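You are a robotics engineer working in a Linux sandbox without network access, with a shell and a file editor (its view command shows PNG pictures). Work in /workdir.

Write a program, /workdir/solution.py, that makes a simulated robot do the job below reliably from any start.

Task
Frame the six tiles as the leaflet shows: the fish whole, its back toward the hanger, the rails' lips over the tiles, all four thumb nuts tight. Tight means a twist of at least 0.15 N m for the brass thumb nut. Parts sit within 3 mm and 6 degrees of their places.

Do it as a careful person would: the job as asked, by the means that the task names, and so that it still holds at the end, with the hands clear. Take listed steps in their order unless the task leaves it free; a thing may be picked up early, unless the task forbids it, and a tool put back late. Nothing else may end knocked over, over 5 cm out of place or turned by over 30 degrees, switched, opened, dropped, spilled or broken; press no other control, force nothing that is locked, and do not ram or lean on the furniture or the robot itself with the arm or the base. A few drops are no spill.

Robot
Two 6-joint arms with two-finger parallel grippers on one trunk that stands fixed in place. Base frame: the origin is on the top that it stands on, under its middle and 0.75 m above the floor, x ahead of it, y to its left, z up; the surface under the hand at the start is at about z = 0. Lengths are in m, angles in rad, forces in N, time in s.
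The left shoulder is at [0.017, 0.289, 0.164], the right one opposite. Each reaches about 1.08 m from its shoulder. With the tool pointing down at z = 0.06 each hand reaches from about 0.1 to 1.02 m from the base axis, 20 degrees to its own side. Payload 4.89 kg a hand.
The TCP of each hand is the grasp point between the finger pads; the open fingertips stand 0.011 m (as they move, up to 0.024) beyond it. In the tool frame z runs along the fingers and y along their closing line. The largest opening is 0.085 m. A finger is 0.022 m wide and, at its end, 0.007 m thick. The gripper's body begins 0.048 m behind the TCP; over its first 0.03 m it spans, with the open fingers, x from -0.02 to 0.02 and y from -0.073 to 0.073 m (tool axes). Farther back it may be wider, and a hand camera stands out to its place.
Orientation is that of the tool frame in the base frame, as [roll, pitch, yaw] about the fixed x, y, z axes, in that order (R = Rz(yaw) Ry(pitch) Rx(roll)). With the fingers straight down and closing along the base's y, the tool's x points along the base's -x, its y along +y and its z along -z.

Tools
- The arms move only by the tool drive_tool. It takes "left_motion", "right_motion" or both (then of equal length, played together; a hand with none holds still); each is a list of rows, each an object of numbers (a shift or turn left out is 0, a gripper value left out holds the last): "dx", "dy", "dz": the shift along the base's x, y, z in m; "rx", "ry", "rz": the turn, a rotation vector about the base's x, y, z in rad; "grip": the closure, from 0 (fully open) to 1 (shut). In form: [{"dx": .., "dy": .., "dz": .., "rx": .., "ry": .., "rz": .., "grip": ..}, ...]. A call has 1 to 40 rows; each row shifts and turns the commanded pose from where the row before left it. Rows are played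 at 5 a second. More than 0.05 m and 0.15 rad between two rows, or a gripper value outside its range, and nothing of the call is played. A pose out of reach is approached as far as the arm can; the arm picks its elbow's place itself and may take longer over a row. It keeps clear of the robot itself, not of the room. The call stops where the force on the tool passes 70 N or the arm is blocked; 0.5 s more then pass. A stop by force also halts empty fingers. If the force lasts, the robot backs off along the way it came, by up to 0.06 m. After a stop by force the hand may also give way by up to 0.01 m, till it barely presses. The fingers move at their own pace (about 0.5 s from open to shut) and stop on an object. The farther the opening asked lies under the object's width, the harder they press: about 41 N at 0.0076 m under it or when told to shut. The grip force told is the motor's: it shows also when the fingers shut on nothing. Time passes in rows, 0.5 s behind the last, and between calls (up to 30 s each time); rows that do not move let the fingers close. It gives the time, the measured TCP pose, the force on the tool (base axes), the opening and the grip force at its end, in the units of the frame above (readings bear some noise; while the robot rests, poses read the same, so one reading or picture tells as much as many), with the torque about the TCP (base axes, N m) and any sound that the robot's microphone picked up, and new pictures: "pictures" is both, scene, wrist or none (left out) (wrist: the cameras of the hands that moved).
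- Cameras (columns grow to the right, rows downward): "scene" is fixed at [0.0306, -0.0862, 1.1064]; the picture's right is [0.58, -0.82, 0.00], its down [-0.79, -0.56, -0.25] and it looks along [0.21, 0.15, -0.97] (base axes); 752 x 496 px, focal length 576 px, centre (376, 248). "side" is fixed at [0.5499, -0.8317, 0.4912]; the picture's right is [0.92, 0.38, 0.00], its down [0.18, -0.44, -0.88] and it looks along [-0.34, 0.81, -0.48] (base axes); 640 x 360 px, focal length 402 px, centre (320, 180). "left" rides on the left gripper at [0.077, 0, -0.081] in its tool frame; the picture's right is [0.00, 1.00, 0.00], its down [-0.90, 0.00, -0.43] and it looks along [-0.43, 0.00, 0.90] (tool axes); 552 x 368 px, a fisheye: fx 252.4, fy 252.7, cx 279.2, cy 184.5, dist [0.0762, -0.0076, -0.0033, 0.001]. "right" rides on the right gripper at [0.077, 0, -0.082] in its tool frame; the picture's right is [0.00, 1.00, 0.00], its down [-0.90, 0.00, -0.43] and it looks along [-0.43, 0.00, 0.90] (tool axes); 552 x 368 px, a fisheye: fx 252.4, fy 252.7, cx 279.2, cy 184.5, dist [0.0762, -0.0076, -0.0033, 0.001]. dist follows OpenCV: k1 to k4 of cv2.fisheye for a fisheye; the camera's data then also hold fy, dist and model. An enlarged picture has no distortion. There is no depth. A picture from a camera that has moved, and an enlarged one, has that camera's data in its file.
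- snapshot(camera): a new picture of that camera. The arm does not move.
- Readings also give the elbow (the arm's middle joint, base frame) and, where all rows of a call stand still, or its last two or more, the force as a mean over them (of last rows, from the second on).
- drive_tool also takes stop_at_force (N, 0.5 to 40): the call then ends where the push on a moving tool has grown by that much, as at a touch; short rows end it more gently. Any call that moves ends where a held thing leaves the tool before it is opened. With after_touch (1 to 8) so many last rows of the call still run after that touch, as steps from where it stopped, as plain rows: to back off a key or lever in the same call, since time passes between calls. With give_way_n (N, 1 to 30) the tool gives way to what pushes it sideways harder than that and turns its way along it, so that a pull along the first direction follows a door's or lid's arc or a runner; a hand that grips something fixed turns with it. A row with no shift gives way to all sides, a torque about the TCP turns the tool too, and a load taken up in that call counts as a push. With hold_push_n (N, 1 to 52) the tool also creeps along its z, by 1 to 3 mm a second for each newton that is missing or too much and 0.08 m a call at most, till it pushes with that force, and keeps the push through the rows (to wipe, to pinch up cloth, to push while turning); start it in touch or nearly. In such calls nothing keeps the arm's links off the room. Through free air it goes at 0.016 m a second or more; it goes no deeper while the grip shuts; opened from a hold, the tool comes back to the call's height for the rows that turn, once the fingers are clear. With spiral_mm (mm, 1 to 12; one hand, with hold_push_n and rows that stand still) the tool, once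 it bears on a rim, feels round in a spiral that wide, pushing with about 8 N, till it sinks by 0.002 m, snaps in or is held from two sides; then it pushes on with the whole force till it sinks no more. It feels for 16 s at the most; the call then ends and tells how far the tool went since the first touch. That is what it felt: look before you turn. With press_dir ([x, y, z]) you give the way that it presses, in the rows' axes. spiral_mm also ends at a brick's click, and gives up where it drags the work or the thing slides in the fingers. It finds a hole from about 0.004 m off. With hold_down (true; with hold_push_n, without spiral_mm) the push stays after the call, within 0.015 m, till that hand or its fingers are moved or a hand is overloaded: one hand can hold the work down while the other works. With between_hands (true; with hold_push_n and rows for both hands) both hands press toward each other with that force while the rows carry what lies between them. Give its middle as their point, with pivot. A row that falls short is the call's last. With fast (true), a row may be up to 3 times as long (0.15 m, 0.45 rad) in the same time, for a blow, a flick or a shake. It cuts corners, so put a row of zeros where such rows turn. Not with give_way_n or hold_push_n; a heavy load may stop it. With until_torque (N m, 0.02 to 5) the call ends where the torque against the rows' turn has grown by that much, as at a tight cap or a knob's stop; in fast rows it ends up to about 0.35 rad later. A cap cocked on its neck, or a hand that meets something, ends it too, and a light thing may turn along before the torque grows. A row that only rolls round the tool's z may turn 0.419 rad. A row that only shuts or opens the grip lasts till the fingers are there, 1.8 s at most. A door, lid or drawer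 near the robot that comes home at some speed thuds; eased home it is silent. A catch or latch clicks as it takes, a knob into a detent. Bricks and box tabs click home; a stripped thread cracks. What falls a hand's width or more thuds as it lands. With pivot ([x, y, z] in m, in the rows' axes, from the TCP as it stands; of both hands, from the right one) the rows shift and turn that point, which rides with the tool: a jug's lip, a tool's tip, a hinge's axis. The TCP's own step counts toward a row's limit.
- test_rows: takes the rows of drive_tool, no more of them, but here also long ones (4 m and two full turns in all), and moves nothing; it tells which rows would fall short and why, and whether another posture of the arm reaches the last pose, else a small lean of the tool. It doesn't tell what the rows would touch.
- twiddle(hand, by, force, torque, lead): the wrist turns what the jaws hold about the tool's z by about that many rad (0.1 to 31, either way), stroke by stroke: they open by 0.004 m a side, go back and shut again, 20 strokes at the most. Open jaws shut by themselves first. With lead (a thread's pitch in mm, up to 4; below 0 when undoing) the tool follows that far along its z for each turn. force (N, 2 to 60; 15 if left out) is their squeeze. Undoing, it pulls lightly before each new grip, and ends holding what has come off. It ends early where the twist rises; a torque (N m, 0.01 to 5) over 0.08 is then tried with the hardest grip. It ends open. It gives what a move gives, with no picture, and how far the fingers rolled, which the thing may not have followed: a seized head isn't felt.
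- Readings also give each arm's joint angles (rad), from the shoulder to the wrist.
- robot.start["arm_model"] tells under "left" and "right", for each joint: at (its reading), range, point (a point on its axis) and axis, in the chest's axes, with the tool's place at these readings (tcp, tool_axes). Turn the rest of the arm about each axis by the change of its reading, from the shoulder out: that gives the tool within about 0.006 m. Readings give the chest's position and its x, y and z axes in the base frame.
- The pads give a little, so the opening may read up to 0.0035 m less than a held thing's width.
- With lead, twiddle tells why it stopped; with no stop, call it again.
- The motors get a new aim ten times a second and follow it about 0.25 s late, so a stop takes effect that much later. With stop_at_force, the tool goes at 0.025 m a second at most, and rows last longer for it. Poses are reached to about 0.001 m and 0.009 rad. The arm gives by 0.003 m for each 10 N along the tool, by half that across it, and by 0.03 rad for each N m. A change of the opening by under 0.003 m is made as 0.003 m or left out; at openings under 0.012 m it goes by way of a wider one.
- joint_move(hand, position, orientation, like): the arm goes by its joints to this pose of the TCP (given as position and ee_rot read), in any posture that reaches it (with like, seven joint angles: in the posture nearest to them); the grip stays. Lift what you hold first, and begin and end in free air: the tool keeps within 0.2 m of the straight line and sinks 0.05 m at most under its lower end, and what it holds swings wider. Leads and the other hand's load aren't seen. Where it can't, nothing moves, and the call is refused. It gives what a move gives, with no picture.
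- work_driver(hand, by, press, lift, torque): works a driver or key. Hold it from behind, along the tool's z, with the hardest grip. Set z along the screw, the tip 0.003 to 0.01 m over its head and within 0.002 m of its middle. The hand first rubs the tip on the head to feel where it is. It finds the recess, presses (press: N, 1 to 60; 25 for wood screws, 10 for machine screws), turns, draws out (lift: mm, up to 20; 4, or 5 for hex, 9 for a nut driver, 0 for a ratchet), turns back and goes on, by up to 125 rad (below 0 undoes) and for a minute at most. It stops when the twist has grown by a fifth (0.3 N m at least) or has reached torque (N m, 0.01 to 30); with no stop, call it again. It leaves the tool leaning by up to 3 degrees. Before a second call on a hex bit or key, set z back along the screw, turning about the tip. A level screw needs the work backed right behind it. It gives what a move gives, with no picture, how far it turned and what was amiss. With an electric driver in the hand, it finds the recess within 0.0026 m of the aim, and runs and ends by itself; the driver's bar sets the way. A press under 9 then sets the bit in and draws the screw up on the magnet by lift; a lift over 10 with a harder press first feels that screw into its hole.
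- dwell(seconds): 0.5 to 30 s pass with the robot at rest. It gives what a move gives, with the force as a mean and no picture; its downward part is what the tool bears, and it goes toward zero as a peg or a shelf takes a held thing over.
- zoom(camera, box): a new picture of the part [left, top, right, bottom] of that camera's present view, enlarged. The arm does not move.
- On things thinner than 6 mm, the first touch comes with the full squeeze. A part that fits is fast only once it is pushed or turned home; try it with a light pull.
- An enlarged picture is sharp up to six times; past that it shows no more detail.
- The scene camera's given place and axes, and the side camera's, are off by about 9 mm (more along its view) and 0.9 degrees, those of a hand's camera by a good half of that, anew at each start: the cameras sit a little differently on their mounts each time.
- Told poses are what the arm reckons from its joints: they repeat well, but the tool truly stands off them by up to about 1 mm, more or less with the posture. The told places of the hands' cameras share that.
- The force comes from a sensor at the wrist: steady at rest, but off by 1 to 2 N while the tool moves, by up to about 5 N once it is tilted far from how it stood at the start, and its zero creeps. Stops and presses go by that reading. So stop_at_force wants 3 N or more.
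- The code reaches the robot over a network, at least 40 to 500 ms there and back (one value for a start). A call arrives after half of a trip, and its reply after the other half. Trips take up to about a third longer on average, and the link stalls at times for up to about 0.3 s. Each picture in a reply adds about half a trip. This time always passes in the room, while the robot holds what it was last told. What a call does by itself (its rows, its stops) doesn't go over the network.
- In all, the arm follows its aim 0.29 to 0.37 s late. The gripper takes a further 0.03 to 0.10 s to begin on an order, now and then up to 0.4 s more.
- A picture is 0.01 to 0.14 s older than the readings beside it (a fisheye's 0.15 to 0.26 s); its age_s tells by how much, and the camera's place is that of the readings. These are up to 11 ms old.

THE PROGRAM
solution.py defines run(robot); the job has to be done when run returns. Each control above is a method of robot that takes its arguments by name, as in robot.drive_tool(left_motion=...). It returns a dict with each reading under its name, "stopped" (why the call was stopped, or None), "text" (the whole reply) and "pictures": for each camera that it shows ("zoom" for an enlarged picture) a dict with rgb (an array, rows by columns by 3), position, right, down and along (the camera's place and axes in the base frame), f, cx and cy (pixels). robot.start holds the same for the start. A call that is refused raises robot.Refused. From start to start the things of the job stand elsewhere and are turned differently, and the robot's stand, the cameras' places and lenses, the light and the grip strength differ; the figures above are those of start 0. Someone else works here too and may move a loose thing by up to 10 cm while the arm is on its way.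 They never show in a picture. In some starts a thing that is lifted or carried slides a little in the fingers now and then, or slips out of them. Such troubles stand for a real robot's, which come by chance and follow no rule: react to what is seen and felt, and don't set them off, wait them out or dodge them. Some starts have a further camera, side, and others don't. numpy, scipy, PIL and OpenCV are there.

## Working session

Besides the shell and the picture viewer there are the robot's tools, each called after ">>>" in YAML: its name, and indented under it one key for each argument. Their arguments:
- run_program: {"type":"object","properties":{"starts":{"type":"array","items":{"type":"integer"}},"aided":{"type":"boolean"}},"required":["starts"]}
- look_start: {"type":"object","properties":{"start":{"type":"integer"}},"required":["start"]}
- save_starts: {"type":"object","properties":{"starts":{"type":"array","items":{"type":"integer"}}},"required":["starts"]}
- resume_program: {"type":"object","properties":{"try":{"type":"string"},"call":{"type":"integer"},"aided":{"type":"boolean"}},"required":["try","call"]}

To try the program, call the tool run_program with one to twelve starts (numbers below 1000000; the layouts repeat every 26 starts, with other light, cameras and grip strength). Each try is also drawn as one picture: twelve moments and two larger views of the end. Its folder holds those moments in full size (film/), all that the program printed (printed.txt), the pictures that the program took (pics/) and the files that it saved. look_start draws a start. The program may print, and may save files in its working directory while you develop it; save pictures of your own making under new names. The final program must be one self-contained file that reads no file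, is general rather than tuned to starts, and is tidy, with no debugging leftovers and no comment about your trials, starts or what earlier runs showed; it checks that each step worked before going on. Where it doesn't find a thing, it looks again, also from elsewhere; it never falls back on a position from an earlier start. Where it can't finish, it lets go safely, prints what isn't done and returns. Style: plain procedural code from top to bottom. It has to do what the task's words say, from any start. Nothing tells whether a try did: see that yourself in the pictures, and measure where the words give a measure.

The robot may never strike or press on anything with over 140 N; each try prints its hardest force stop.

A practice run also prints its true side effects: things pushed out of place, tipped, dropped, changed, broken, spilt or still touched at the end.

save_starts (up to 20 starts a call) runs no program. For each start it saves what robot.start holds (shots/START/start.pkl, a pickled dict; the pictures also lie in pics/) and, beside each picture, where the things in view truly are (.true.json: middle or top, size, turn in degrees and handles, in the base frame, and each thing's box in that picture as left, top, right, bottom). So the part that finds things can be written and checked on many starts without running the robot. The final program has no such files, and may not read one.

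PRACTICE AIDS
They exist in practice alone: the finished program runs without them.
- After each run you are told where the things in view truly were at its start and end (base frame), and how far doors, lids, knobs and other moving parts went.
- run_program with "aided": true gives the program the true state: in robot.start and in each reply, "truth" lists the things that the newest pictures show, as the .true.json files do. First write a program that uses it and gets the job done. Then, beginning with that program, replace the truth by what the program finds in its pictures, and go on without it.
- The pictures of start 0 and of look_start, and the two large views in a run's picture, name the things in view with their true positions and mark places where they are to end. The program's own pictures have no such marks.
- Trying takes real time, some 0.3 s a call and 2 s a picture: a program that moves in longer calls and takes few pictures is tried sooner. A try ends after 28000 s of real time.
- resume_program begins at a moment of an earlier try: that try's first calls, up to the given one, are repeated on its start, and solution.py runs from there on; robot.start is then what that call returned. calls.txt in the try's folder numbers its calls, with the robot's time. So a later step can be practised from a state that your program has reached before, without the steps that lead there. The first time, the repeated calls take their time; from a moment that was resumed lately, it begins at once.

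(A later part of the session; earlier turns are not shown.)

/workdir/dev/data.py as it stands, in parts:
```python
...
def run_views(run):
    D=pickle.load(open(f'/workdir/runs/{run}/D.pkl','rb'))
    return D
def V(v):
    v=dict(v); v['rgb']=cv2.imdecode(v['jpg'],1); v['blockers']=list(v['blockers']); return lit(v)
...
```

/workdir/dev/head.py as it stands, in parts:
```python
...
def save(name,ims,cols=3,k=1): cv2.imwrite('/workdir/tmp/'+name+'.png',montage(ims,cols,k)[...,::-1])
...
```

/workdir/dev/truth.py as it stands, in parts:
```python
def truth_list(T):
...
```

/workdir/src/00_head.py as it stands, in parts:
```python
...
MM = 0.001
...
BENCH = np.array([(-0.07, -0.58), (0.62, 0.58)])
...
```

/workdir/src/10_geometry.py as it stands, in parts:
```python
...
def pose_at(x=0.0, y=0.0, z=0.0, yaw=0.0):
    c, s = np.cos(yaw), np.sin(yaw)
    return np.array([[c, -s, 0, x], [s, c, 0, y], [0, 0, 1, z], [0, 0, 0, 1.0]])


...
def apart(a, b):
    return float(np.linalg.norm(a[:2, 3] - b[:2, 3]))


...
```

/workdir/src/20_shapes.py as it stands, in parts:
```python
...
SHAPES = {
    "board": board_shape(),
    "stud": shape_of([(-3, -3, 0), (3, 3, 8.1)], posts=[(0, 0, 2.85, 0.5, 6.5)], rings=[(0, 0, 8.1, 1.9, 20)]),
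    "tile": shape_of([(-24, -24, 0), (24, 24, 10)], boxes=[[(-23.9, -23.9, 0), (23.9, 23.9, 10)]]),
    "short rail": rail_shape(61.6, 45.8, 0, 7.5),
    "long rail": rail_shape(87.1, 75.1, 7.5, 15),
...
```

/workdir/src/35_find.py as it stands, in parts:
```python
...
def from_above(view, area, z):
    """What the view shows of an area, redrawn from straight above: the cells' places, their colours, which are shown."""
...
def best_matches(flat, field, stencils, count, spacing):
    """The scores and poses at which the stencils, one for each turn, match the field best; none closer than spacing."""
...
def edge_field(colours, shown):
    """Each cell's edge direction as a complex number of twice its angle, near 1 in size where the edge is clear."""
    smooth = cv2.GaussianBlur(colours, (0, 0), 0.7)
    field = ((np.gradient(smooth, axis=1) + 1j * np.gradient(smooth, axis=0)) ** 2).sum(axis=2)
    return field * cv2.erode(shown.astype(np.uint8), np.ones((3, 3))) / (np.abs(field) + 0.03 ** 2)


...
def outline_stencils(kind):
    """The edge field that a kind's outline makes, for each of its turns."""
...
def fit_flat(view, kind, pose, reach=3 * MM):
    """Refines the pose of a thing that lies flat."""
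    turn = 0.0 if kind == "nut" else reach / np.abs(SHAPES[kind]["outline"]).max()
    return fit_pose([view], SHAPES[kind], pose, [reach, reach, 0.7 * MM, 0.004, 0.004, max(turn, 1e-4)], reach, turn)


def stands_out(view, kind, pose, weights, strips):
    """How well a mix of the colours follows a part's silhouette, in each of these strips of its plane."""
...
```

```bash
cd /workdir; cat src/80_handle.py src/90_job.py; for f in dev/head.py dev/data.py dev/log.py dev/rec.py dev/truth.py dev/feas.py; do echo "## $f"; cat $f; done
```

```text
# ---------------------------------------------------------------- taking and carrying

def holds(hand, kind):
    return abs(gap_of(hand) - GRIPS[kind][1]) < 4 * MM


def lift(hand, load=None):
    move(hand, aloft(spot_of(hand), gap_of(hand), load))


def lower(hand, z, force):
    """Goes down along the fingers till they meet something, to this height at the lowest. Gives the height reached."""
    move(hand, at_height(spot_of(hand), z), pace=0.004, stop_at_force=force)
    return spot_of(hand)[2]


def let_go(hand, kind):
    set_gap(hand, GRIPS[kind][1] + 5 * MM)
    lift(hand)


def differ(a, b, shift, turn):
    return apart(a, b) > shift or abs(yaw_of(inv(a) @ b)) > turn


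def confirm(hand, part):
    """Measures a part from close by. Tells whether it lies where it was thought to."""
    kind, before = part["kind"], part["pose"]
    view = look(hand, outline_corners(SHAPES[kind], before, 0.025))
    part["range"] = np.inf
    if not any(shown is part for shown in take_stock(view)):
        pose, share = fit_flat(view, kind, before, 5 * MM)
        note("confirm fallback", kind, share)
        if share < 0.6:
            forget(part)
            return False
        part["pose"] = levelled(pose, before[2, 3])
    if kind == "nut":
        part["pose"] = pose_at(*part["pose"][:3, 3], yaw_of(before))
    note("confirm", kind, part["colour"], inv(before) @ part["pose"])
    return not differ(before, part["pose"], 8 * MM, 0.15)


def grasp(hand, part, grip):
    """Comes down on a part and grips it. Tells whether the hand holds it."""
    kind = part["kind"]
    spot = spot_for(part["pose"] @ grip, spot_of(hand)[3])
    above = at_height(spot, spot[2] + 0.02)
    move(hand, above, gap=open_gap(kind))
    settle(hand, above)
    if lower(hand, spot[2], 5) < spot[2] + 2.5 * MM:
        set_gap(hand, 0)
    note("grasp", hand, kind, spot_of(hand) - spot, gap_of(hand), cell["reading"][hand + "_finger_force"])
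    if holds(hand, kind):
        forget(part)
        return True
    set_gap(hand, open_gap(kind))
    lift(hand)
    return False


def measure_load(hand, load):
    """The load as it now sits in the fingers, or None if it isn't found there."""
    shape, held = load
    view = look(hand, outline_corners(shape, hand_pose(hand) @ held, 0.008))
    spreads = [3 * MM, MM, 2 * MM, 0.01, 0.06, 0.015]
    x, share = max((fit_edges([view], shape, lambda x, view: view["hand"] @ small_move(x) @ held, spreads, reaches)
                    for reaches in (REACHES, WIDE_REACHES)), key=lambda fit: fit[1])
    note("load", small_move(x), share)
    return (shape, small_move(x) @ held) if share > 0.45 else None


def match_board(view, guess):
    """The pose near the guess at which the board, with all that sits on it, matches the view best; and how well."""
    return max((fit_pose([view], assembly(), guess, BOARD_SPREADS, reach, turn, REACHES[:2])
                for reach, turn in ((4 * MM, 0.02), (14 * MM, 0.06))), key=lambda fit: fit[1])


def spot_board(view):
    """The like for a board that may lie anywhere in the view."""
    guess = find_board(view, area_round(cell["board"], 0.25), 0.3)
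    return (None, 0.0) if guess is None else match_board(view, guess)


def locate_board(hand, load=None):
    """Measures the board anew from where the hand is. Gives the view, or None if it doesn't show the board."""
    view = look(hand, board_points(0.008), load)
    pose, share = match_board(view, cell["board"])
    if share < 0.7:
        whole = look(hand, None, load)
        elsewhere, better = spot_board(whole)
        note("board doubtful", share, better)
        if better > max(share, match_board(whole, pose)[1]) + 0.05:
            view, pose, share = whole, elsewhere, better
    if share < 0.4:
        return None
    before, cell["board"] = cell["board"], pose
    bare = dict(view, blockers=view["blockers"] + fitted())
    fine, fine_share = fit_pose([bare], SHAPES["board"], pose, BOARD_SPREADS, reaches=REACHES[1:])
    view["board"] = fine if fine_share > 0.6 else pose
    note("board", inv(before) @ view["board"], share, fine_share, (inv(pose) @ fine)[:3, 3] * 1000)
    cell["board"] = levelled(view["board"], 0)
    return view


def set_down(hand, kind, load, spot):
    """Lays the load on the bench at this spot of the hand. Gives the pose in which it was laid there."""
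    if travel(hand, aloft(spot, open_gap(kind), load), open_gap(kind), load):
        move(hand, at_height(spot, spot[2] + 0.015))
    lower(hand, spot[2] - 3 * MM, 4)
    pose = levelled(hand_pose(hand) @ load[1], 0)
    let_go(hand, kind)
    return pose


# ---------------------------------------------------------------- fitting a part

def line_up(hand, kind, load, target):
    """Measures load and board and brings the load over its target. Gives the hand's spot for it to sit there."""
    before, load = cell["board"], measure_load(hand, load)
    view = load and locate_board(hand, load)
    if view is None or differ(before, cell["board"], 0.015, 0.15):
        return None
    place = view["board"] @ target
    if kind == "nut":
        close = look(hand, outline_corners(SHAPES["stud"], place, 0.008), load)
        stud, share = fit_pose([close], SHAPES["stud"], place, [MM, MM, 1e-5, 1e-4, 1e-4, 1e-4], 1.5 * MM)
        note("stud fit", inv(hand_pose(hand)) @ stud @ inv(place) @ hand_pose(hand), share)
        place = stud if share > 0.6 else place
    goal = spot_for(levelled(place, target[2, 3]) @ inv(levelled(load[1], load[1][2, 3])), spot_of(hand)[3])
    settle(hand, goal + [0, 0, HOVER[kind], 0, 0])
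    return goal


def seat_tile(hand, goal):
    left = lower(hand, goal[2] - 3 * MM, 4) - goal[2]
    note("down", left * 1000, (spot_of(hand) - goal)[:2] * 1000)
    return left < 0.4 * MM


def seat_rail(hand, goal, outward):
    """Slips a rail over its studs and draws it outward against them, where the laps of all four have room."""
    if lower(hand, goal[2] + 11.5 * MM, 4) > goal[2] + 13 * MM:
        note("on studs", (spot_of(hand) - goal) * 1000)
        return False
    move(hand, spot_of(hand) + [*1.5 * MM * outward, 0, 0])
    left = lower(hand, goal[2] - 3 * MM, 10) - goal[2]
    note("down", left * 1000, cell["reading"][hand + "_ft_force"])
    return left < 1.5 * MM


def seat_nut(hand, goal):
    """Feels a nut on to its stud: it is on when it sinks deeper than it does at a touch beside its hole."""
    def touch(x, y):
        above = goal + [*pose_of(goal)[:3, :2] @ [x, y], 0, 0] + [0, 0, 12 * MM, 0, 0]
        move(hand, at_height(spot_of(hand), above[2]))
        settle(hand, above)
        z = lower(hand, goal[2] + 2 * MM, 3)
        note("touch", x * 1000, y * 1000, (z - goal[2]) * 1000)
        return z

    on_tip = touch(0, 4 * MM)
    return any(on_tip - touch(*1.4 * dither) > 1.5 * MM for dither in DITHERS)


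def bring_down(hand, slot, load, target):
    """Lowers the load into its place, measuring anew and aiming a little aside when it catches. Tells whether it sits."""
    kind = slot["kind"]
    if line_up(hand, kind, load, target) is None:
        return False
    for dither in np.zeros((2, 2)) if kind == "nut" else [(0, 0), *0.8 * DITHERS]:
        goal = line_up(hand, kind, load, target @ pose_at(*dither))
        if goal is None or not holds(hand, kind):
            return False
        if (seat_nut(hand, goal) if kind == "nut" else seat_tile(hand, goal) if kind == "tile"
                else seat_rail(hand, goal, -(cell["board"] @ target)[:3, 1])):
            return True
        move(hand, at_height(spot_of(hand), goal[2] + HOVER[kind]))
    return False


def twist(hand, angle, pace, torque):
    """Turns the gripped nut clockwise. Gives how far it went and whether the torque ended it."""
    start, count = spot_of(hand)[3], int(np.ceil(angle / pace))
    stopped = play(hand, [{"rz": -angle / count}] * count, until_torque=torque)
    return start - spot_of(hand)[3], "torque grew" in (stopped or "")


def grip_anew(hand, start, z, gap):
    """Lets go of the nut, turns back to the stroke's start and grips again at this height."""
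    back = on_grid(np.array([*start[:2], z, *start[3:]]) - spot_of(hand))
    count = max(1, int(np.ceil(abs(back[3]) / 0.4)))
    play(hand, [{"grip": closure(0.031)}] + [{"rz": back[3] / count}] * count
         + [row_of([*back[:2] * (np.abs(back[:2]) > 1.5 * MM), min(0.0, back[2])], [0, 0, 0]), {"grip": closure(gap)}])


def run_down(hand, stroke):
    """Runs a nut down its stud in quick strokes with a light grip. Tells whether it came to bear."""
    start, total = spot_of(hand), 0.0
    play(hand, [{"dz": -MM}])
    for _ in range(int(LONGEST_RUN / stroke) + 1):
        turned, bears = twist(hand, stroke, 0.4, 0.15)
        total += turned
        grip_anew(hand, start, start[2] - total / (2 * np.pi) * THREAD_PITCH, 0 if bears else 0.021)
        if bears or not holds(hand, "nut"):
            break
    note("run down", total, bears, (spot_of(hand) - start) * 1000)
    return bears


def tighten(hand, stroke):
    """Turns a nut slowly with the hardest grip. Tells whether it withstood the torque twice running."""
    start, firm = spot_of(hand), 0
    for torque in TORQUES:
        turned, withstood = twist(hand, min(stroke, 0.6), 0.087, torque)
        note("tighten", torque, turned, withstood, cell["reading"][hand + "_moment"])
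        firm = firm + 1 if withstood else 0
        if firm == 2:
            return True
        grip_anew(hand, start, start[2], 0)
    return False


def measure_slot(hand, slot, offset=np.eye(4)):
    """The pose of the part in a slot, in the slot's frame, or None if no such part lies there."""
    view = locate_board(hand)
    if view is None:
        return None
    view["blockers"] += fitted(but=slot)
    home = view["board"] @ slot["pose"]
    turn = 1e-4 if slot["kind"] == "nut" else 0.03
    pose, share = fit_pose([view], SHAPES[slot["kind"]], home @ offset, [2 * MM, 2 * MM, 2 * MM, 0.03, 0.03, turn], 3 * MM, turn)
    note("slot", slot["name"], inv(home) @ pose, share)
    return inv(home) @ pose if share > 0.4 else None


def nudge(hand, slot, outward, proud):
    """Pushes a tile that stands proud of its place by that much inward, with the shut fingers."""
    start = spot_of(hand)
    way = (cell["board"][:3, :2] @ outward)
    reach = np.abs(way @ pose_of(start)[:3, :2]) @ SHUT_FINGERS
    edge = moved(cell["board"] @ slot["pose"], [*24 * MM * outward, 3 * MM + fingertip_drop(0)]) + reach * way
    square = yaw_of(cell["board"]) + np.round((start[3] - yaw_of(cell["board"])) / (np.pi / 2)) * np.pi / 2
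    end = np.array([*edge, square, 0])
    behind = end + [*way * (proud + 4 * MM), 0, 0]
    move(hand, at_height(behind, end[2] + 0.025), gap=0)
    settle(hand, at_height(behind, end[2] + 0.025))
    if lower(hand, end[2], 4) < end[2] + 2 * MM:
        move(hand, end, pace=0.003, stop_at_force=8)
        note("nudge", outward, proud * 1000, (spot_of(hand) - end)[:3] @ way * 1000)
        move(hand, behind)
    lift(hand)
    move(hand, start, gap=open_gap("tile"))


def true_up(hand, slot, offset):
    """Pushes a laid tile in from its free sides till it leaves room for the rails. Gives its pose in the slot."""
    column, row = TILE_PLACES[slot["colour"]]
    sides = [np.array(side, float) for side in ((0, row), (column, 0)) if any(side)]
    offset = measure_slot(hand, slot, offset)
    for _ in range(4):
        if offset is None:
            break
        corners = outline_corners(SHAPES["tile"], offset)[:, :2]
        proud, outward = max((((corners @ side).max() - 24 * MM, side) for side in sides), key=lambda pair: pair[0])
        if proud < 0.8 * MM:
            break
        nudge(hand, slot, outward, proud)
        offset = measure_slot(hand, slot, pose_at(*offset[:2, 3] * (1 - np.abs(outward))))
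    return offset


def fit_part(plan, load):
    """Puts the held part in its slot and lets go. Gives its pose in the slot, or None while the hand still has it."""
    hand, slot, kind = plan["hand"], plan["slot"], plan["slot"]["kind"]
    target = inv(cell["board"]) @ pose_of(plan["put"]) @ inv(plan["grip"])
    if not bring_down(hand, slot, load, target):
        return None
    if kind == "nut":
        slot["tight"] = run_down(hand, plan["stroke"]) and tighten(hand, plan["stroke"])
    let_go(hand, kind)
    slot["filled"] = True
    return true_up(hand, slot, inv(slot["pose"]) @ target) if kind == "tile" else measure_slot(hand, slot)

# ---------------------------------------------------------------- the job

def choices(parts, slots):
    """The plans to try for filling one of the slots, best first."""
    ways_in = [(slot, put) for slot in slots for put in puts(slot)]
    if not ways_in:
        return []
    direct = plans(parts, ways_in)
    if direct and direct[0]["ease"] >= 0.6 * max(put[0] for _, put in ways_in):
        return direct
    return [plan for plan in detours(parts, ways_in) if not direct or plan["ease"] > direct[0]["ease"]] + direct


def work_on(slots):
    """Makes one attempt to bring a part to one of these slots."""
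    def candidates():
        return [part for part in cell["parts"] if alike(part, slots[0])]

    if not candidates() and not search(candidates, cell.get("last seen")):
        return
    kind = slots[0]["kind"]
    gap = open_gap(kind)
    for plan in choices(candidates(), slots)[:8]:
        hand, part, load = plan["hand"], plan["part"], (SHAPES[kind], inv(plan["grip"]))
        over_put = aloft(plan["put"], gap, load)
        note("plan", plan["slot"] and plan["slot"]["name"], hand, plan["pick"], plan["put"], plan["ease"], plan.get("stroke"))
        if travel(hand, aloft(plan["pick"], gap, load), gap, later=[plan["pick"], over_put, plan["put"]]):
            break
    else:
        return
    cell["last seen"] = part["pose"]
    if not confirm(hand, part) or not grasp(hand, part, plan["grip"]):
        return
    lift(hand, load)
    if plan["slot"] is not None and holds(hand, kind) and travel(hand, over_put, gap, load, [plan["put"]]):
        fit_part(plan, load)
    if holds(hand, kind) and not (plan["slot"] or {}).get("filled"):
        part["pose"] = set_down(hand, kind, load, plan["pick" if plan["slot"] else "put"])
        cell["parts"].append(part)
    elif not (plan["slot"] or {}).get("filled"):
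        note("DROPPED", kind, spot_of(hand))
        cell["last seen"] = hand_pose(hand)


def assemble():
    for step in cell["steps"]:
        for _ in range(len(step) + 6):
            slots = [slot for slot in step if not slot["filled"]]
            if slots:
                work_on(slots)
        if not all(slot["filled"] for slot in step):
            return


def run(robot):
    begin(robot)
    if get_bearings():
        search(kit_complete)
        assemble()
    for hand in HANDS:
        park(hand, parking_spots(hand)[0])
    undone = [slot["name"] for step in cell["steps"] for slot in step if not slot["filled"]]
    print("Not done: " + ", ".join(undone) if undone else "The frame is finished.")
## dev/head.py
import glob,pickle,sys
for f in sorted(glob.glob('/workdir/src/*.py')): exec(compile(open(f).read(),f,'exec'))
sys.path.insert(0,'/workdir/dev')
from tile import tile as montage
def ortho(view,pose,z,x0,x1,y0,y1,res):
    xs=np.arange(x0,x1,res)+res/2; ys=np.arange(y1,y0,-res)-res/2
    X,Y=np.meshgrid(xs,ys); P=np.stack([X,Y,0*X+z],-1)
    return sample(view['rgb'],project(view,moved(pose,P)))
def overlay(view,shape,pose,k=1,img=None,col=(255,0,0)):
    im=cv2.resize(view['rgb'],None,fx=k,fy=k,interpolation=cv2.INTER_CUBIC) if img is None else img
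    p,d,r=edge_samples(view,shape,pose)
    for u in project(view,moved(pose,p)): cv2.circle(im,tuple(int(a) for a in np.round(((u+.5)*k-.5)*16)),10,col,-1,cv2.LINE_AA,4)
    return im
def save(name,ims,cols=3,k=1): cv2.imwrite('/workdir/tmp/'+name+'.png',montage(ims,cols,k)[...,::-1])
import json,time
exec(open('/workdir/dev/truth.py').read())
def layout(n):
    T=[]
    for f in glob.glob(f'/workdir/shots/{n}/pics/*.true.json'):
        for t in truth_list(json.load(open(f))['things']):
            if not any(t['kind']==u['kind'] and apart(t['pose'],u['pose'])<.003 for u in T): T.append(t)
    if not any(t['kind']=='leaflet' for t in T): T.append(dict(kind='leaflet',colour=None,pose=pose_at(.49,.03,0,-np.pi/2),guess=1))
    return T
def fake_start(n):
    class R: start=pickle.load(open(f'/workdir/shots/{n}/start.pkl','rb'))
    begin(R); return R
## dev/data.py
exec(open('/workdir/dev/head.py').read())
FILES=[f for f in sorted(glob.glob('/workdir/runs/010_start*/D.pkl')+glob.glob('/workdir/runs/016_start*/D.pkl')) if '010_start4' not in f]
def load(f):
    D=pickle.load(open(f,'rb'))
    return D
def lit(v):
    v['log']=np.log(v['rgb'].astype(np.float32)+25); return v
def name(f): return f.split('/')[-2]
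def run_views(run):
    D=pickle.load(open(f'/workdir/runs/{run}/D.pkl','rb'))
    return D
def V(v):
    v=dict(v); v['rgb']=cv2.imdecode(v['jpg'],1); v['blockers']=list(v['blockers']); return lit(v)
def state(v):
    cell['steps']=leaflet_steps(); cell['board']=v['board']
    for st in cell['steps']:
        for s in st: s['filled']=s['name'] in v['filled']
## dev/log.py
import pickle,time
D=[]; LOG=open('log.txt','w')
def fmt(a):
    if isinstance(a,np.ndarray) and a.shape==(4,4): return str(np.round(a[:3,3]*1000,1).tolist()+np.round(np.degrees(Rotation.from_matrix(a[:3,:3]).as_rotvec()),1).tolist())
    if isinstance(a,np.ndarray): return str(np.round(a,3).tolist())
    if isinstance(a,float): return '%.3g'%a
    return str(a)
def note(*a): print('%4.0f'%cell['reading']['clock'],*map(fmt,a),file=LOG,flush=True)
## dev/rec.py
_look=look
def look(camera,points=None,load=None):
    v=_look(camera,points,load)
    import inspect
    D.append({**{k:x for k,x in v.items() if k not in('log','rgb','blockers')},'blockers':list(v['blockers']),'jpg':cv2.imencode('.png',v['rgb'])[1],'camera':camera,'t':cell['reading']['clock'],'by':[f.function for f in inspect.stack(0)[1:4]],'board':cell['board'],'filled':[s['name'] for st in cell['steps'] for s in st if s['filled']],'truth':TRUTH[0]})
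    return v
TRUTH=[None]
_call=call
def call(name,**a):
    r=_call(name,**a)
    if 'truth' in r: TRUTH[0]=r['truth']
    s=r.get('stopped')
    if s and 'grew by' not in s and 'as much as was asked' not in s: note('STOP',s[:150])
    if 'sound' in r.get('text','').lower(): note('SOUND',[x for x in r['text'].split('\n') if 'sound' in x.lower()])
    return r
_run=run
def run(robot):
    try: _run(robot)
    except SystemExit: print('gave up')
    finally: pickle.dump(D,open('D.pkl','wb'))

_search=search
def search(found,near=None):
    if near is None: return _search(found,near)
    n=[0]
    def f():
        n[0]+=1
        if n[0]>3 and not found(): raise StopIteration
        return found()
    try: return _search(f,near)
    except (StopIteration,RuntimeError): 
        note('GIVE UP'); raise SystemExit
## dev/truth.py
def truth_list(T):
    out=[]
    for t in T:
        p=pose_at(t['centre'][0],t['centre'][1],0,np.radians(t['yaw'])); n=t['name']
        if 'backboard' in n: out.append(dict(kind='board',colour=None,pose=p@pose_at(0,-.011)))
        elif 'tile picture leaflet' in n: out.append(dict(kind='leaflet',colour=None,pose=p@pose_at(0,-.0965)))
        elif 'picture tile' in n: out.append(dict(kind='tile',colour=n.split()[0],pose=p))
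        elif 'frame rail' in n: out.append(dict(kind=n.split()[0]+' rail',colour=None,pose=p@pose_at(0,-.002)))
        elif 'thumb nut' in n: out.append(dict(kind='nut',colour=None,pose=p))
    return out
## dev/feas.py
exec(open('/workdir/dev/head.py').read())
for n in (map(int,sys.argv[1:]) if sys.argv[1:] else range(26)):
    fake_start(n); T=layout(n); t0=time.time()
    cell.update(steps=leaflet_steps(),hands=HANDS,leaflet=[t for t in T if t['kind']=='leaflet'][0]['pose'],board=[t for t in T if t['kind']=='board'][0]['pose'],parts=[t for t in T if t['kind'] in GRIPS])
    at={h:parking_spots(h)[0] for h in HANDS}; spot_of=lambda h:at[h]
    out=[len(cell['parts'])]
    def route(p):
        h=p['hand']; k=p['part']['kind']; g=open_gap(k); L=(SHAPES[k],inv(p['grip'])); a,b=aloft(p['pick'],g,L),aloft(p['put'],g,L)
        I=idle_places(h,np.array([p['pick'],a,b,p['put']]),g,L)
        if not I: return 'noidle'
        if find_path(other(h),at[other(h)],I[0],FULL_GAP,None,at[h]) is None: 
            at[h]=parking_spots(h)[0]
            if find_path(other(h),at[other(h)],I[0],FULL_GAP,None,at[h]) is None: return 'nopark'
        at[other(h)]=I[0]
        if find_path(h,at[h],a,g,None,I[0]) is None: return 'nopath1'
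        if find_path(h,a,b,g,L,I[0]) is None: return 'nopath2'
        at[h]=b
    for step in cell['steps']:
        for _ in step:
            S=[s for s in step if not s['filled']]; P=[p for p in cell['parts'] if p['kind']==S[0]['kind'] and p['colour']==S[0]['colour']]
            if not P: out.append('missing '+S[0]['name']); continue
            L=plans(P,S)
            if not L or L[0]['ease']<.5:
                d=detour(P,S)
                out.append(f"{S[0]['name']}: direct {L and round(L[0]['ease'],2)} detour {d and (d['hand'],round(d['ease'],2),round(np.degrees(d['pick'][4])),np.round(d['pick'][:2],2).tolist(),np.round(d['put'][:2],2).tolist(),route(d))}")
                if d and (not L or d['ease']>L[0]['ease']): d['part']['pose']=pose_of(d['put'])@inv(d['grip']); L=plans(P,S)
            if not L: out.append('FAIL'); continue
            p=L[0]; r=route(p)
            if r or p['ease']<.6 or (p['stroke'] and p['stroke']<1.5): out.append((p['slot']['name'],r,round(p['ease'],2),round(p['stroke'],1)))
            p['slot']['filled']=True; cell['parts'][:]=[x for x in cell['parts'] if x is not p['part']]
    print(n,round(time.time()-t0),out,flush=True)
```

```bash
cd /workdir; ls runs | tail -20; grep -n "long rail" runs/020_start5/log.txt | head -20; tail -60 runs/020_start5/log.txt; ls runs/020_start5
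```

```text
015_start17
016_start13
016_start15
016_start16
016_start18
016_start20
016_start4
016_start5
017_start15
017_start16
017_start8
018_start17
019_start10
019_start17
020_start1
020_start20
020_start21
020_start3
020_start4
020_start5
150: 576 plan long rail at the back left [0.459, 0.315, 0.033, 1.572, -0.0] [0.342, -0.033, 0.047, 1.7, -0.0] 1 0
151: 582 confirm fallback long rail 0.609
152: 582 confirm long rail None [0.8, 0.0, 0.0, 0.0, 0.0, -0.1]
153: 587 grasp left long rail [0.001, -0.0, -0.0, 0.003, -0.003] 0.026 31.2
155: 601 plan long rail at the back left [0.461, 0.315, 0.033, 1.566, -0.0] [0.342, -0.033, 0.047, 1.7, -0.0] 1 0
156: 604 confirm fallback long rail 0.61
157: 604 confirm long rail None [0.3, 3.4, 0.0, 0.0, 0.0, 0.0]
158: 609 grasp left long rail [0.0, -0.0, -0.0, -0.001, 0.0] 0.026 30.3
162: 626 plan long rail at the back left [0.461, 0.315, 0.033, 1.568, -0.0] [0.342, -0.033, 0.047, 1.698, -0.0] 1 0
163: 629 confirm fallback long rail 0.605
164: 629 confirm long rail None [0.8, 3.7, 0.0, 0.0, 0.0, 0.0]
165: 634 grasp left long rail [0.001, -0.0, 0.001, -0.0, -0.002] 0.026 30.5
186: 688 plan long rail at the back left [0.461, 0.315, 0.033, 1.569, -0.0] [0.342, -0.033, 0.047, 1.699, -0.0] 1 0
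187: 690 confirm fallback long rail 0.637
188: 690 confirm long rail None [-0.7, 3.4, 0.0, 0.0, 0.0, 0.0]
189: 698 grasp left long rail [0.0, -0.0, -0.0, 0.001, 0.0] 0.026 30.7
191: 712 plan long rail at the back left [0.462, 0.314, 0.033, 1.573, -0.0] [0.342, -0.033, 0.047, 1.699, -0.0] 1 0
192: 715 confirm fallback long rail 0.612
193: 715 confirm long rail None [1.0, 3.4, 0.0, 0.0, 0.0, 0.0]
194: 723 grasp left long rail [0.001, 0.0, 0.0, -0.0, 0.005] 0.026 30.6
 731 board [0.2, 0.2, 0.3, 0.4, 0.1, -0.1] 0.767 0.773 [-0.185, 0.015, -0.115]
 734 on studs [0.002, -0.374, 15.306, 1.788, 2.0]
 736 load [0.9, -0.4, -0.5, -0.0, 0.3, 0.1] 0.458
 736 board [-0.1, 0.2, 0.5, 0.4, 0.1, 0.0] 0.806 0.87 [-0.264, 0.103, -0.066]
 742 on studs [-0.55, -0.466, 15.063, 2.891, 2.0]
 744 load [1.0, -0.4, -0.5, -0.0, 0.5, 0.0] 0.467
 744 board [-0.1, -0.3, 0.4, 0.4, 0.1, 0.0] 0.787 0.87 [-0.278, 0.034, -0.104]
 747 on studs [0.169, -0.125, 14.965, 2.993, 2.0]
 750 load [1.0, -0.4, -0.5, -0.0, 0.4, 0.0] 0.495
 750 board [-0.2, 0.2, 0.2, 0.4, 0.1, 0.0] 0.778 0.926 [-0.284, 0.116, -0.155]
 753 on studs [-0.222, -0.111, 14.787, 1.008, -0.0]
 755 load [0.9, -0.3, -0.3, -0.0, 0.3, 0.1] 0.475
 755 board [0.1, -0.3, 0.2, 0.4, 0.1, 0.0] 0.77 0.731 [-0.198, 0.029, -0.119]
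 759 on studs [0.019, -0.013, 15.17, 2.705, -0.0]
 761 load [2.1, -0.5, -0.9, -0.1, 2.3, -0.2] 0.427
 770 plan long rail at the back left [0.462, 0.314, 0.033, 1.571, -0.0] [0.341, -0.033, 0.047, 1.699, -0.0] 1 0
 773 confirm fallback long rail 0.633
 773 confirm long rail None [-0.7, 3.4, 0.0, 0.0, 0.0, 0.0]
 778 grasp left long rail [0.001, -0.0, 0.0, -0.001, -0.002] 0.026 30.8
 783 load [1.8, -0.4, -0.7, -0.0, 0.5, 0.3] 0.434
 792 plan long rail at the back left [0.462, 0.314, 0.033, 1.573, -0.0] [0.341, -0.033, 0.047, 1.699, -0.0] 1 0
 794 confirm fallback long rail 0.634
 794 confirm long rail None [-0.2, 3.6, 0.0, 0.0, 0.0, 0.2]
 799 grasp left long rail [-0.0, 0.0, 0.0, -0.003, -0.0] 0.026 31.3
 805 load [1.8, -0.3, -0.4, -0.0, 0.2, 0.2] 0.46
 805 board [0.1, 0.3, 0.2, 0.4, 0.0, 0.1] 0.742 0.614 [-0.305, 0.146, -0.071]
 808 load [1.7, -0.2, -0.1, -0.0, -0.0, 0.3] 0.483
 808 board [-0.2, 0.2, 0.2, 0.4, 0.1, -0.1] 0.791 0.768 [-0.237, 0.111, -0.134]
 810 on studs [0.006, 0.408, 15.625, 2.881, -2.0]
 812 load [1.8, -0.3, -0.3, -0.0, 0.3, 0.2] 0.502
 812 board [0.1, -0.0, 0.2, 0.5, 0.1, 0.0] 0.793 0.763 [-0.093, 0.037, -0.087]
 818 on studs [0.731, -0.228, 15.291, 0.803, -2.0]
 820 load [1.9, -0.5, -0.6, -0.1, 0.6, -0.0] 0.463
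 820 board [0.0, -0.2, 0.4, 0.5, 0.2, -0.0] 0.808 0.802 [-0.253, 0.013, -0.129]
 824 on studs [0.244, -0.111, 14.716, -2.669, -2.0]
 826 load [1.9, -0.4, -0.5, -0.0, 0.6, 0.1] 0.472
 826 board [-0.2, -0.1, 0.3, 0.4, 0.2, -0.0] 0.771 0.832 [-0.251, 0.06, -0.097]
 832 on studs [-0.185, 0.173, 15.008, -0.493, -2.0]
 834 load [1.9, -0.4, -0.5, -0.0, 0.6, 0.1] 0.524
 834 board [0.2, 0.1, 0.5, 0.4, 0.1, 0.1] 0.738 0.707 [-0.329, 0.168, -0.061]
 838 on studs [0.042, -0.303, 14.808, -1.62, -2.0]
 840 load [1.9, -0.4, -0.5, -0.0, 0.6, 0.1] 0.497
 840 board [0.1, -0.2, 0.2, 0.4, 0.2, -0.1] 0.774 0.837 [-0.207, 0.026, -0.102]
 844 on studs [0.066, -0.074, 14.809, 0.59, -2.0]
 854 plan long rail at the back left [0.463, 0.313, 0.033, 1.576, -0.0] [0.341, -0.033, 0.047, 1.698, -0.0] 1 0
 856 confirm fallback long rail 0.633
 856 confirm long rail None [0.9, 3.3, 0.0, 0.0, 0.0, 0.1]
 865 grasp left long rail [-0.001, 0.0, 0.0, -0.002, -0.0] 0.026 30.5
 870 load [0.7, -0.1, 0.2, -0.0, -0.5, -0.1] 0.474
 870 board [-0.1, 0.6, 0.4, 0.3, 0.0, 0.1] 0.742 0.751 [-0.329, 0.198, -0.075]
 876 load [1.2, -0.4, -0.5, -0.0, 0.4, -0.3] 0.47
 876 board [0.0, -0.3, 0.2, 0.5, 0.1, -0.1] 0.785 0.731 [-0.203, 0.037, -0.091]
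 879 on studs [-0.232, -0.47, 14.897, 0.457, -2.0]
 881 load [1.2, -0.3, -0.3, -0.0, 0.4, -0.1] 0.522
 881 board [0.2, 0.1, 0.3, 0.4, 0.1, 0.0] 0.773 0.708 [-0.271, 0.117, -0.177]
 884 on studs [-0.84, 0.012, 14.87, 3.399, -2.0]
 886 load [1.3, -0.3, -0.4, -0.0, 0.6, -0.1] 0.572
 886 board [-0.1, -0.1, 0.3, 0.5, 0.1, -0.0] 0.764 0.74 [-0.26, 0.035, -0.135]
 890 on studs [0.188, -0.0, 14.777, 2.754, -2.0]
 892 load [0.9, -0.0, 1.0, -0.0, -0.4, 0.3] 0.406
D.pkl
calls.txt
film
film.png
log.txt
pics
printed.txt
solution.py
```

View /workdir/start0/pics/000_scene.png

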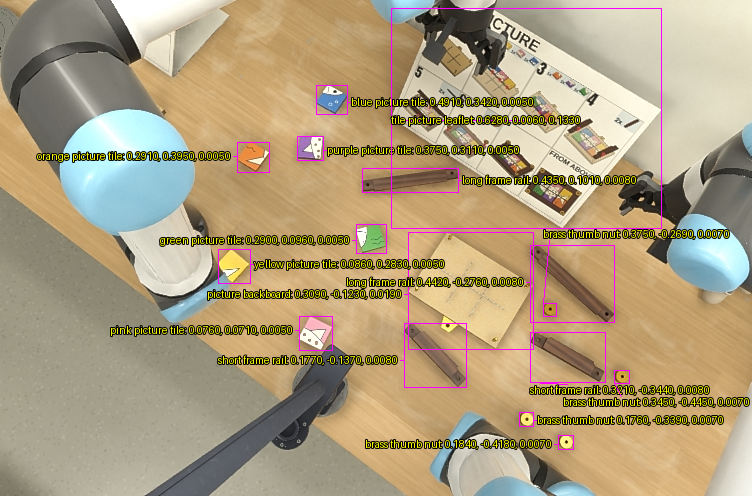

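```bash
cd /workdir; cat > tmp/v1.py <<'E'
exec(open('/workdir/dev/data.py').read())
D=run_views('020_start5')
ims=[]
for i,v in enumerate(D):
    if v['t']>576 and v['t']<640: print(i,round(v['t']),v['by'],v['camera'])
sel=[v for v in D if v['t']>576 and v['by'][0]=='confirm'][:2]+[v for v in D if v['t']>576 and v['by'][0]=='measure_load'][:1]+[v for v in D if v['t']>720 and v['by'][0]=='locate_board'][:1]
for v in sel:
    v=V(v); ims.append(v['rgb']); print(v['rgb'].shape)
save('a',ims,2)
print([ (t['name'],t['centre'],t['yaw']) for t in sel[0]['truth'] if 'long' in t['name']] if sel[0]['truth'] else None)
E
OMP_NUM_THREADS=1 python3 tmp/v1.py; cat dev/tile.py
```

```text
117 582 ['confirm', 'work_on', 'assemble'] left
118 592 ['measure_load', 'line_up', 'bring_down'] left
119 604 ['confirm', 'work_on', 'assemble'] left
120 614 ['measure_load', 'line_up', 'bring_down'] left
121 614 ['locate_board', 'line_up', 'bring_down'] left
122 617 ['measure_load', 'line_up', 'bring_down'] left
123 629 ['confirm', 'work_on', 'assemble'] left
124 640 ['measure_load', 'line_up', 'bring_down'] left
125 640 ['locate_board', 'line_up', 'bring_down'] left
(552, 552, 3)
(552, 552, 3)
(552, 552, 3)
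(552, 552, 3)
[('long frame rail', [0.463, 0.317, 0.008], -90.0), ('long frame rail', [0.408, -0.397, 0.008], 163.0)]
import sys,cv2,numpy as np
def tile(ims,cols,scale=1):
    ims=[cv2.resize(i,None,fx=scale,fy=scale,interpolation=cv2.INTER_CUBIC if scale>1 else cv2.INTER_AREA) for i in ims]
    H=max(i.shape[0] for i in ims);W=max(i.shape[1] for i in ims)
    rows=(len(ims)+cols-1)//cols
    o=np.zeros((rows*H,cols*W,3),np.uint8)
    for k,i in enumerate(ims): o[k//cols*H:k//cols*H+i.shape[0],k%cols*W:k%cols*W+i.shape[1]]=i
    return o
if __name__=='__main__':
    cv2.imwrite(sys.argv[1],tile([cv2.imread(f) for f in sys.argv[4:]],int(sys.argv[2]),float(sys.argv[3])))
```

View /workdir/tmp/a.png

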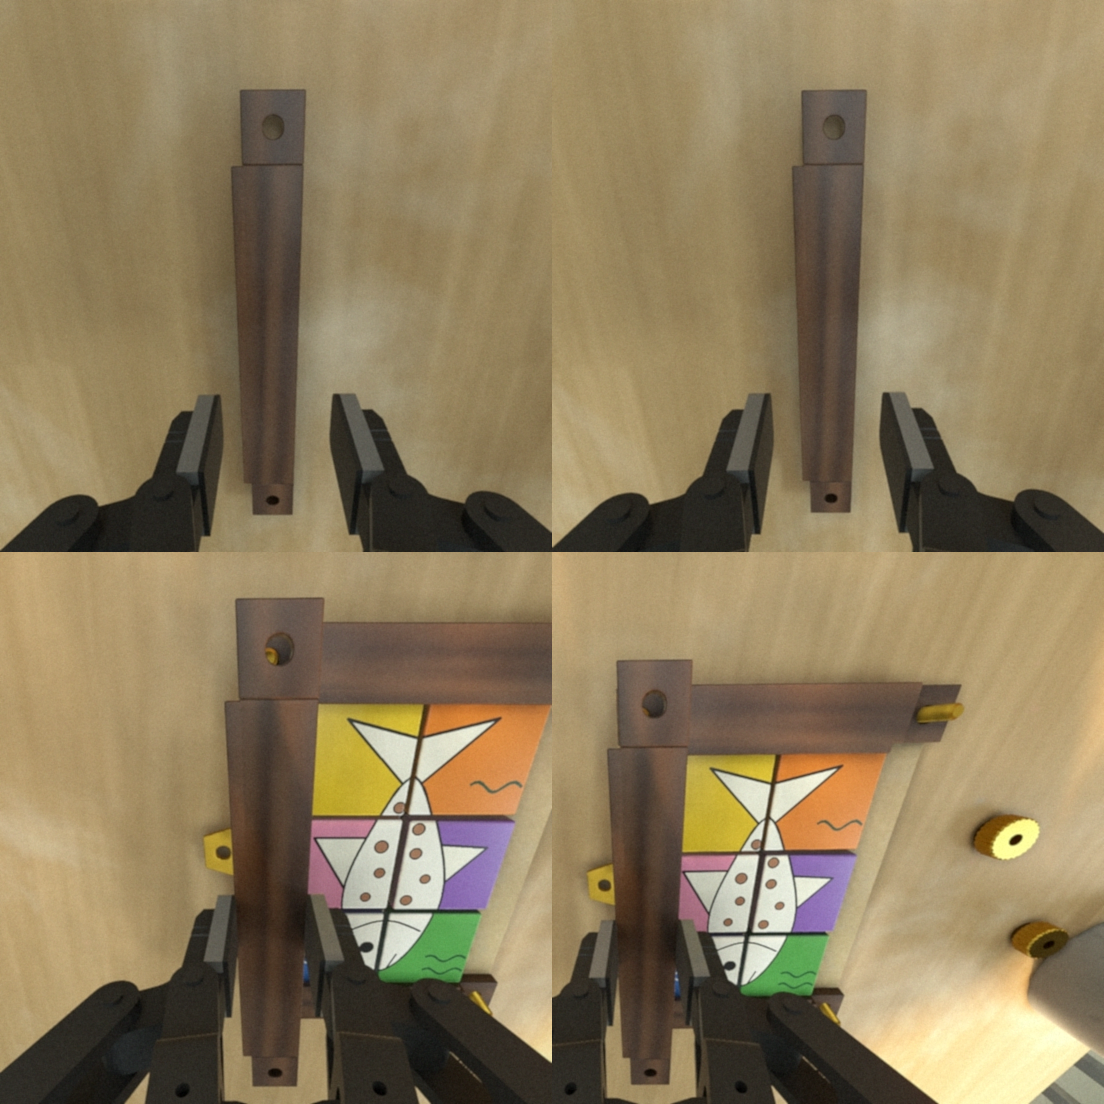

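```bash
cd /workdir; cat > tmp/v2.py <<'E'
exec(open('/workdir/dev/data.py').read())
for run in ['019_start17','019_start10','020_start5','020_start20','020_start21','020_start4','020_start1','020_start3']:
    D=run_views(run)
    for i,v in enumerate(D):
        if v['by'][0]!='confirm' or not v.get('truth'): continue
        T=truth_list(v['truth']); h=v['hand'][:2,3]
        T=[t for t in T if np.linalg.norm(t['pose'][:2,3]-h)<.03 and 'rail' in t['kind']]
        if not T: continue
        t=T[0]; v=V(v); kind=t['kind']
        plan=from_above(v,BENCH,.012); sc=best_matches(plan[0],edge_field(*plan[1:]),outline_stencils(kind),1,.02)[0]
        end = SHAPES[kind]["outline"][1, 0]
        strips = [np.sort(side * np.array(strip), axis=0) for side in (-1, 1) for strip in ([(end - 0.01, -0.007), (end + 0.01, 0.007)], [(-end, 0.003), (end, 0.022)])]
        out=[]
        for flip in (np.eye(4),pose_at(0,.0042,0,np.pi)):
            p,s=fit_flat(v,kind,t['pose']@flip,3*MM)
            out.append((round(s,2),np.round(stands_out(v,kind,p,[-1,-1,-1],strips),2).tolist()))
        print(run,i,kind,round(sc[0],2),round(apart(sc[1],t['pose']),3),out)
print(D[-1]['truth'][:3])
E
OMP_NUM_THREADS=1 python3 tmp/v2.py
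```

```text
019_start17 64 short rail 0.81 0.002 [(0.7, [0.92, 0.95, 0.79, 0.74]), (0.47, [0.79, 0.71, 0.91, 0.74])]
019_start17 70 short rail 0.83 0.003 [(0.77, [0.82, 0.94, 0.86, 0.84]), (0.46, [0.9, 0.8, 0.79, 0.77])]
019_start17 76 long rail 0.74 0.001 [(0.8, [0.28, 0.79, 0.91, 0.59]), (0.5, [0.92, 0.65, 0.39, 0.66])]
019_start17 82 long rail 0.74 0.002 [(0.91, [0.9, 0.67, 0.25, 0.77]), (0.51, [0.29, 0.72, 0.89, 0.41])]
019_start17 86 long rail 0.75 0.002 [(0.87, [0.9, 0.69, 0.24, 0.77]), (0.48, [0.28, 0.73, 0.9, 0.42])]
019_start17 90 long rail 0.74 0.002 [(0.87, [0.9, 0.69, 0.25, 0.77]), (0.46, [0.08, 0.74, 0.89, 0.39])]
019_start17 94 long rail 0.75 0.002 [(0.87, [0.9, 0.69, 0.21, 0.79]), (0.5, [0.28, 0.74, 0.81, 0.41])]
020_start5 100 short rail 0.82 0.004 [(0.64, [0.98, 0.91, 0.79, 0.88]), (0.44, [0.79, 0.71, 0.97, 0.75])]
020_start5 108 short rail 0.77 0.003 [(0.72, [0.84, 0.92, 0.91, 0.67]), (0.44, [0.91, 0.64, 0.82, 0.76])]
020_start5 117 long rail 0.77 0.004 [(0.62, [0.36, 0.93, 0.94, 0.87]), (0.53, [0.94, 0.82, 0.4, 0.83])]
020_start5 119 long rail 0.85 0.001 [(0.62, [0.36, 0.94, 0.92, 0.83]), (0.49, [0.93, 0.79, 0.42, 0.82])]
020_start5 123 long rail 0.76 0.003 [(0.61, [0.36, 0.94, 0.93, 0.87]), (0.61, [0.93, 0.62, 0.35, 0.71])]
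020_start5 138 long rail 0.76 0.002 [(0.64, [0.38, 0.94, 0.92, 0.87]), (0.5, [0.93, 0.81, 0.42, 0.82])]
020_start5 140 long rail 0.76 0.002 [(0.63, [0.39, 0.94, 0.92, 0.87]), (0.62, [0.92, 0.61, 0.39, 0.71])]
020_start5 154 long rail 0.77 0.002 [(0.61, [0.37, 0.94, 0.92, 0.86]), (0.63, [0.92, 0.62, 0.37, 0.71])]
020_start5 156 long rail 0.81 0.002 [(0.63, [0.37, 0.94, 0.92, 0.87]), (0.63, [0.92, 0.61, 0.36, 0.71])]
020_start5 171 long rail 0.77 0.003 [(0.64, [0.38, 0.94, 0.91, 0.83]), (0.64, [0.91, 0.62, 0.37, 0.72])]
020_start20 66 short rail 0.72 0.006 [(0.77, [0.62, 0.7, 0.79, 0.72]), (0.43, [0.79, 0.73, 0.63, 0.42])]
020_start20 67 short rail 0.71 0.008 [(0.76, [0.62, 0.69, 0.76, 0.7]), (0.46, [0.77, 0.72, 0.62, 0.37])]
020_start20 68 short rail 0.77 0.003 [(0.63, [0.77, 0.78, 0.92, 0.89]), (0.4, [0.92, 0.83, 0.76, 0.58])]
020_start20 70 short rail 0.81 0.002 [(0.8, [0.94, 0.89, 0.79, 0.84]), (0.46, [0.8, 0.84, 0.93, 0.75])]
020_start20 78 short rail 0.79 0.004 [(0.66, [0.74, 0.85, 0.94, 0.83]), (0.41, [0.96, 0.81, 0.72, 0.66])]
020_start20 88 long rail 0.77 0.003 [(0.74, [0.31, 0.78, 0.84, 0.9]), (0.45, [0.83, 0.86, 0.31, 0.45])]
020_start20 89 long rail 0.82 0.006 [(0.71, [0.25, 0.74, 0.83, 0.87]), (0.42, [0.81, 0.86, 0.24, 0.34])]
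020_start20 91 long rail 0.74 0.003 [(0.71, [0.24, 0.79, 0.83, 0.88]), (0.43, [0.81, 0.85, 0.25, 0.37])]
020_start20 93 long rail 0.74 0.001 [(0.76, [0.24, 0.8, 0.84, 0.89]), (0.44, [0.82, 0.84, 0.33, 0.46])]
020_start20 94 long rail 0.7 0.002 [(0.71, [0.94, 0.93, 0.29, 0.65]), (0.45, [0.29, 0.55, 0.96, 0.77])]
[{'name': 'picture backboard', 'centre': [0.23, 0.01, 0.019], 'size': [0.196, 0.167, 0.037], 'yaw': -148.0, 'tilt': 0, 'foot_top_z': [0.0, 0.037]}, {'name': 'blue picture tile', 'centre': [0.28, 0.026, 0.019], 'size': [0.048, 0.048, 0.01], 'yaw': -148.0, 'tilt': 0, 'foot_top_z': [0.014, 0.024]}, {'name': 'pink picture tile', 'centre': [0.237, -0.002, 0.019], 'size': [0.048, 0.048, 0.01], 'yaw': -148.0, 'tilt': 0, 'foot_top_z': [0.014, 0.024]}]
```

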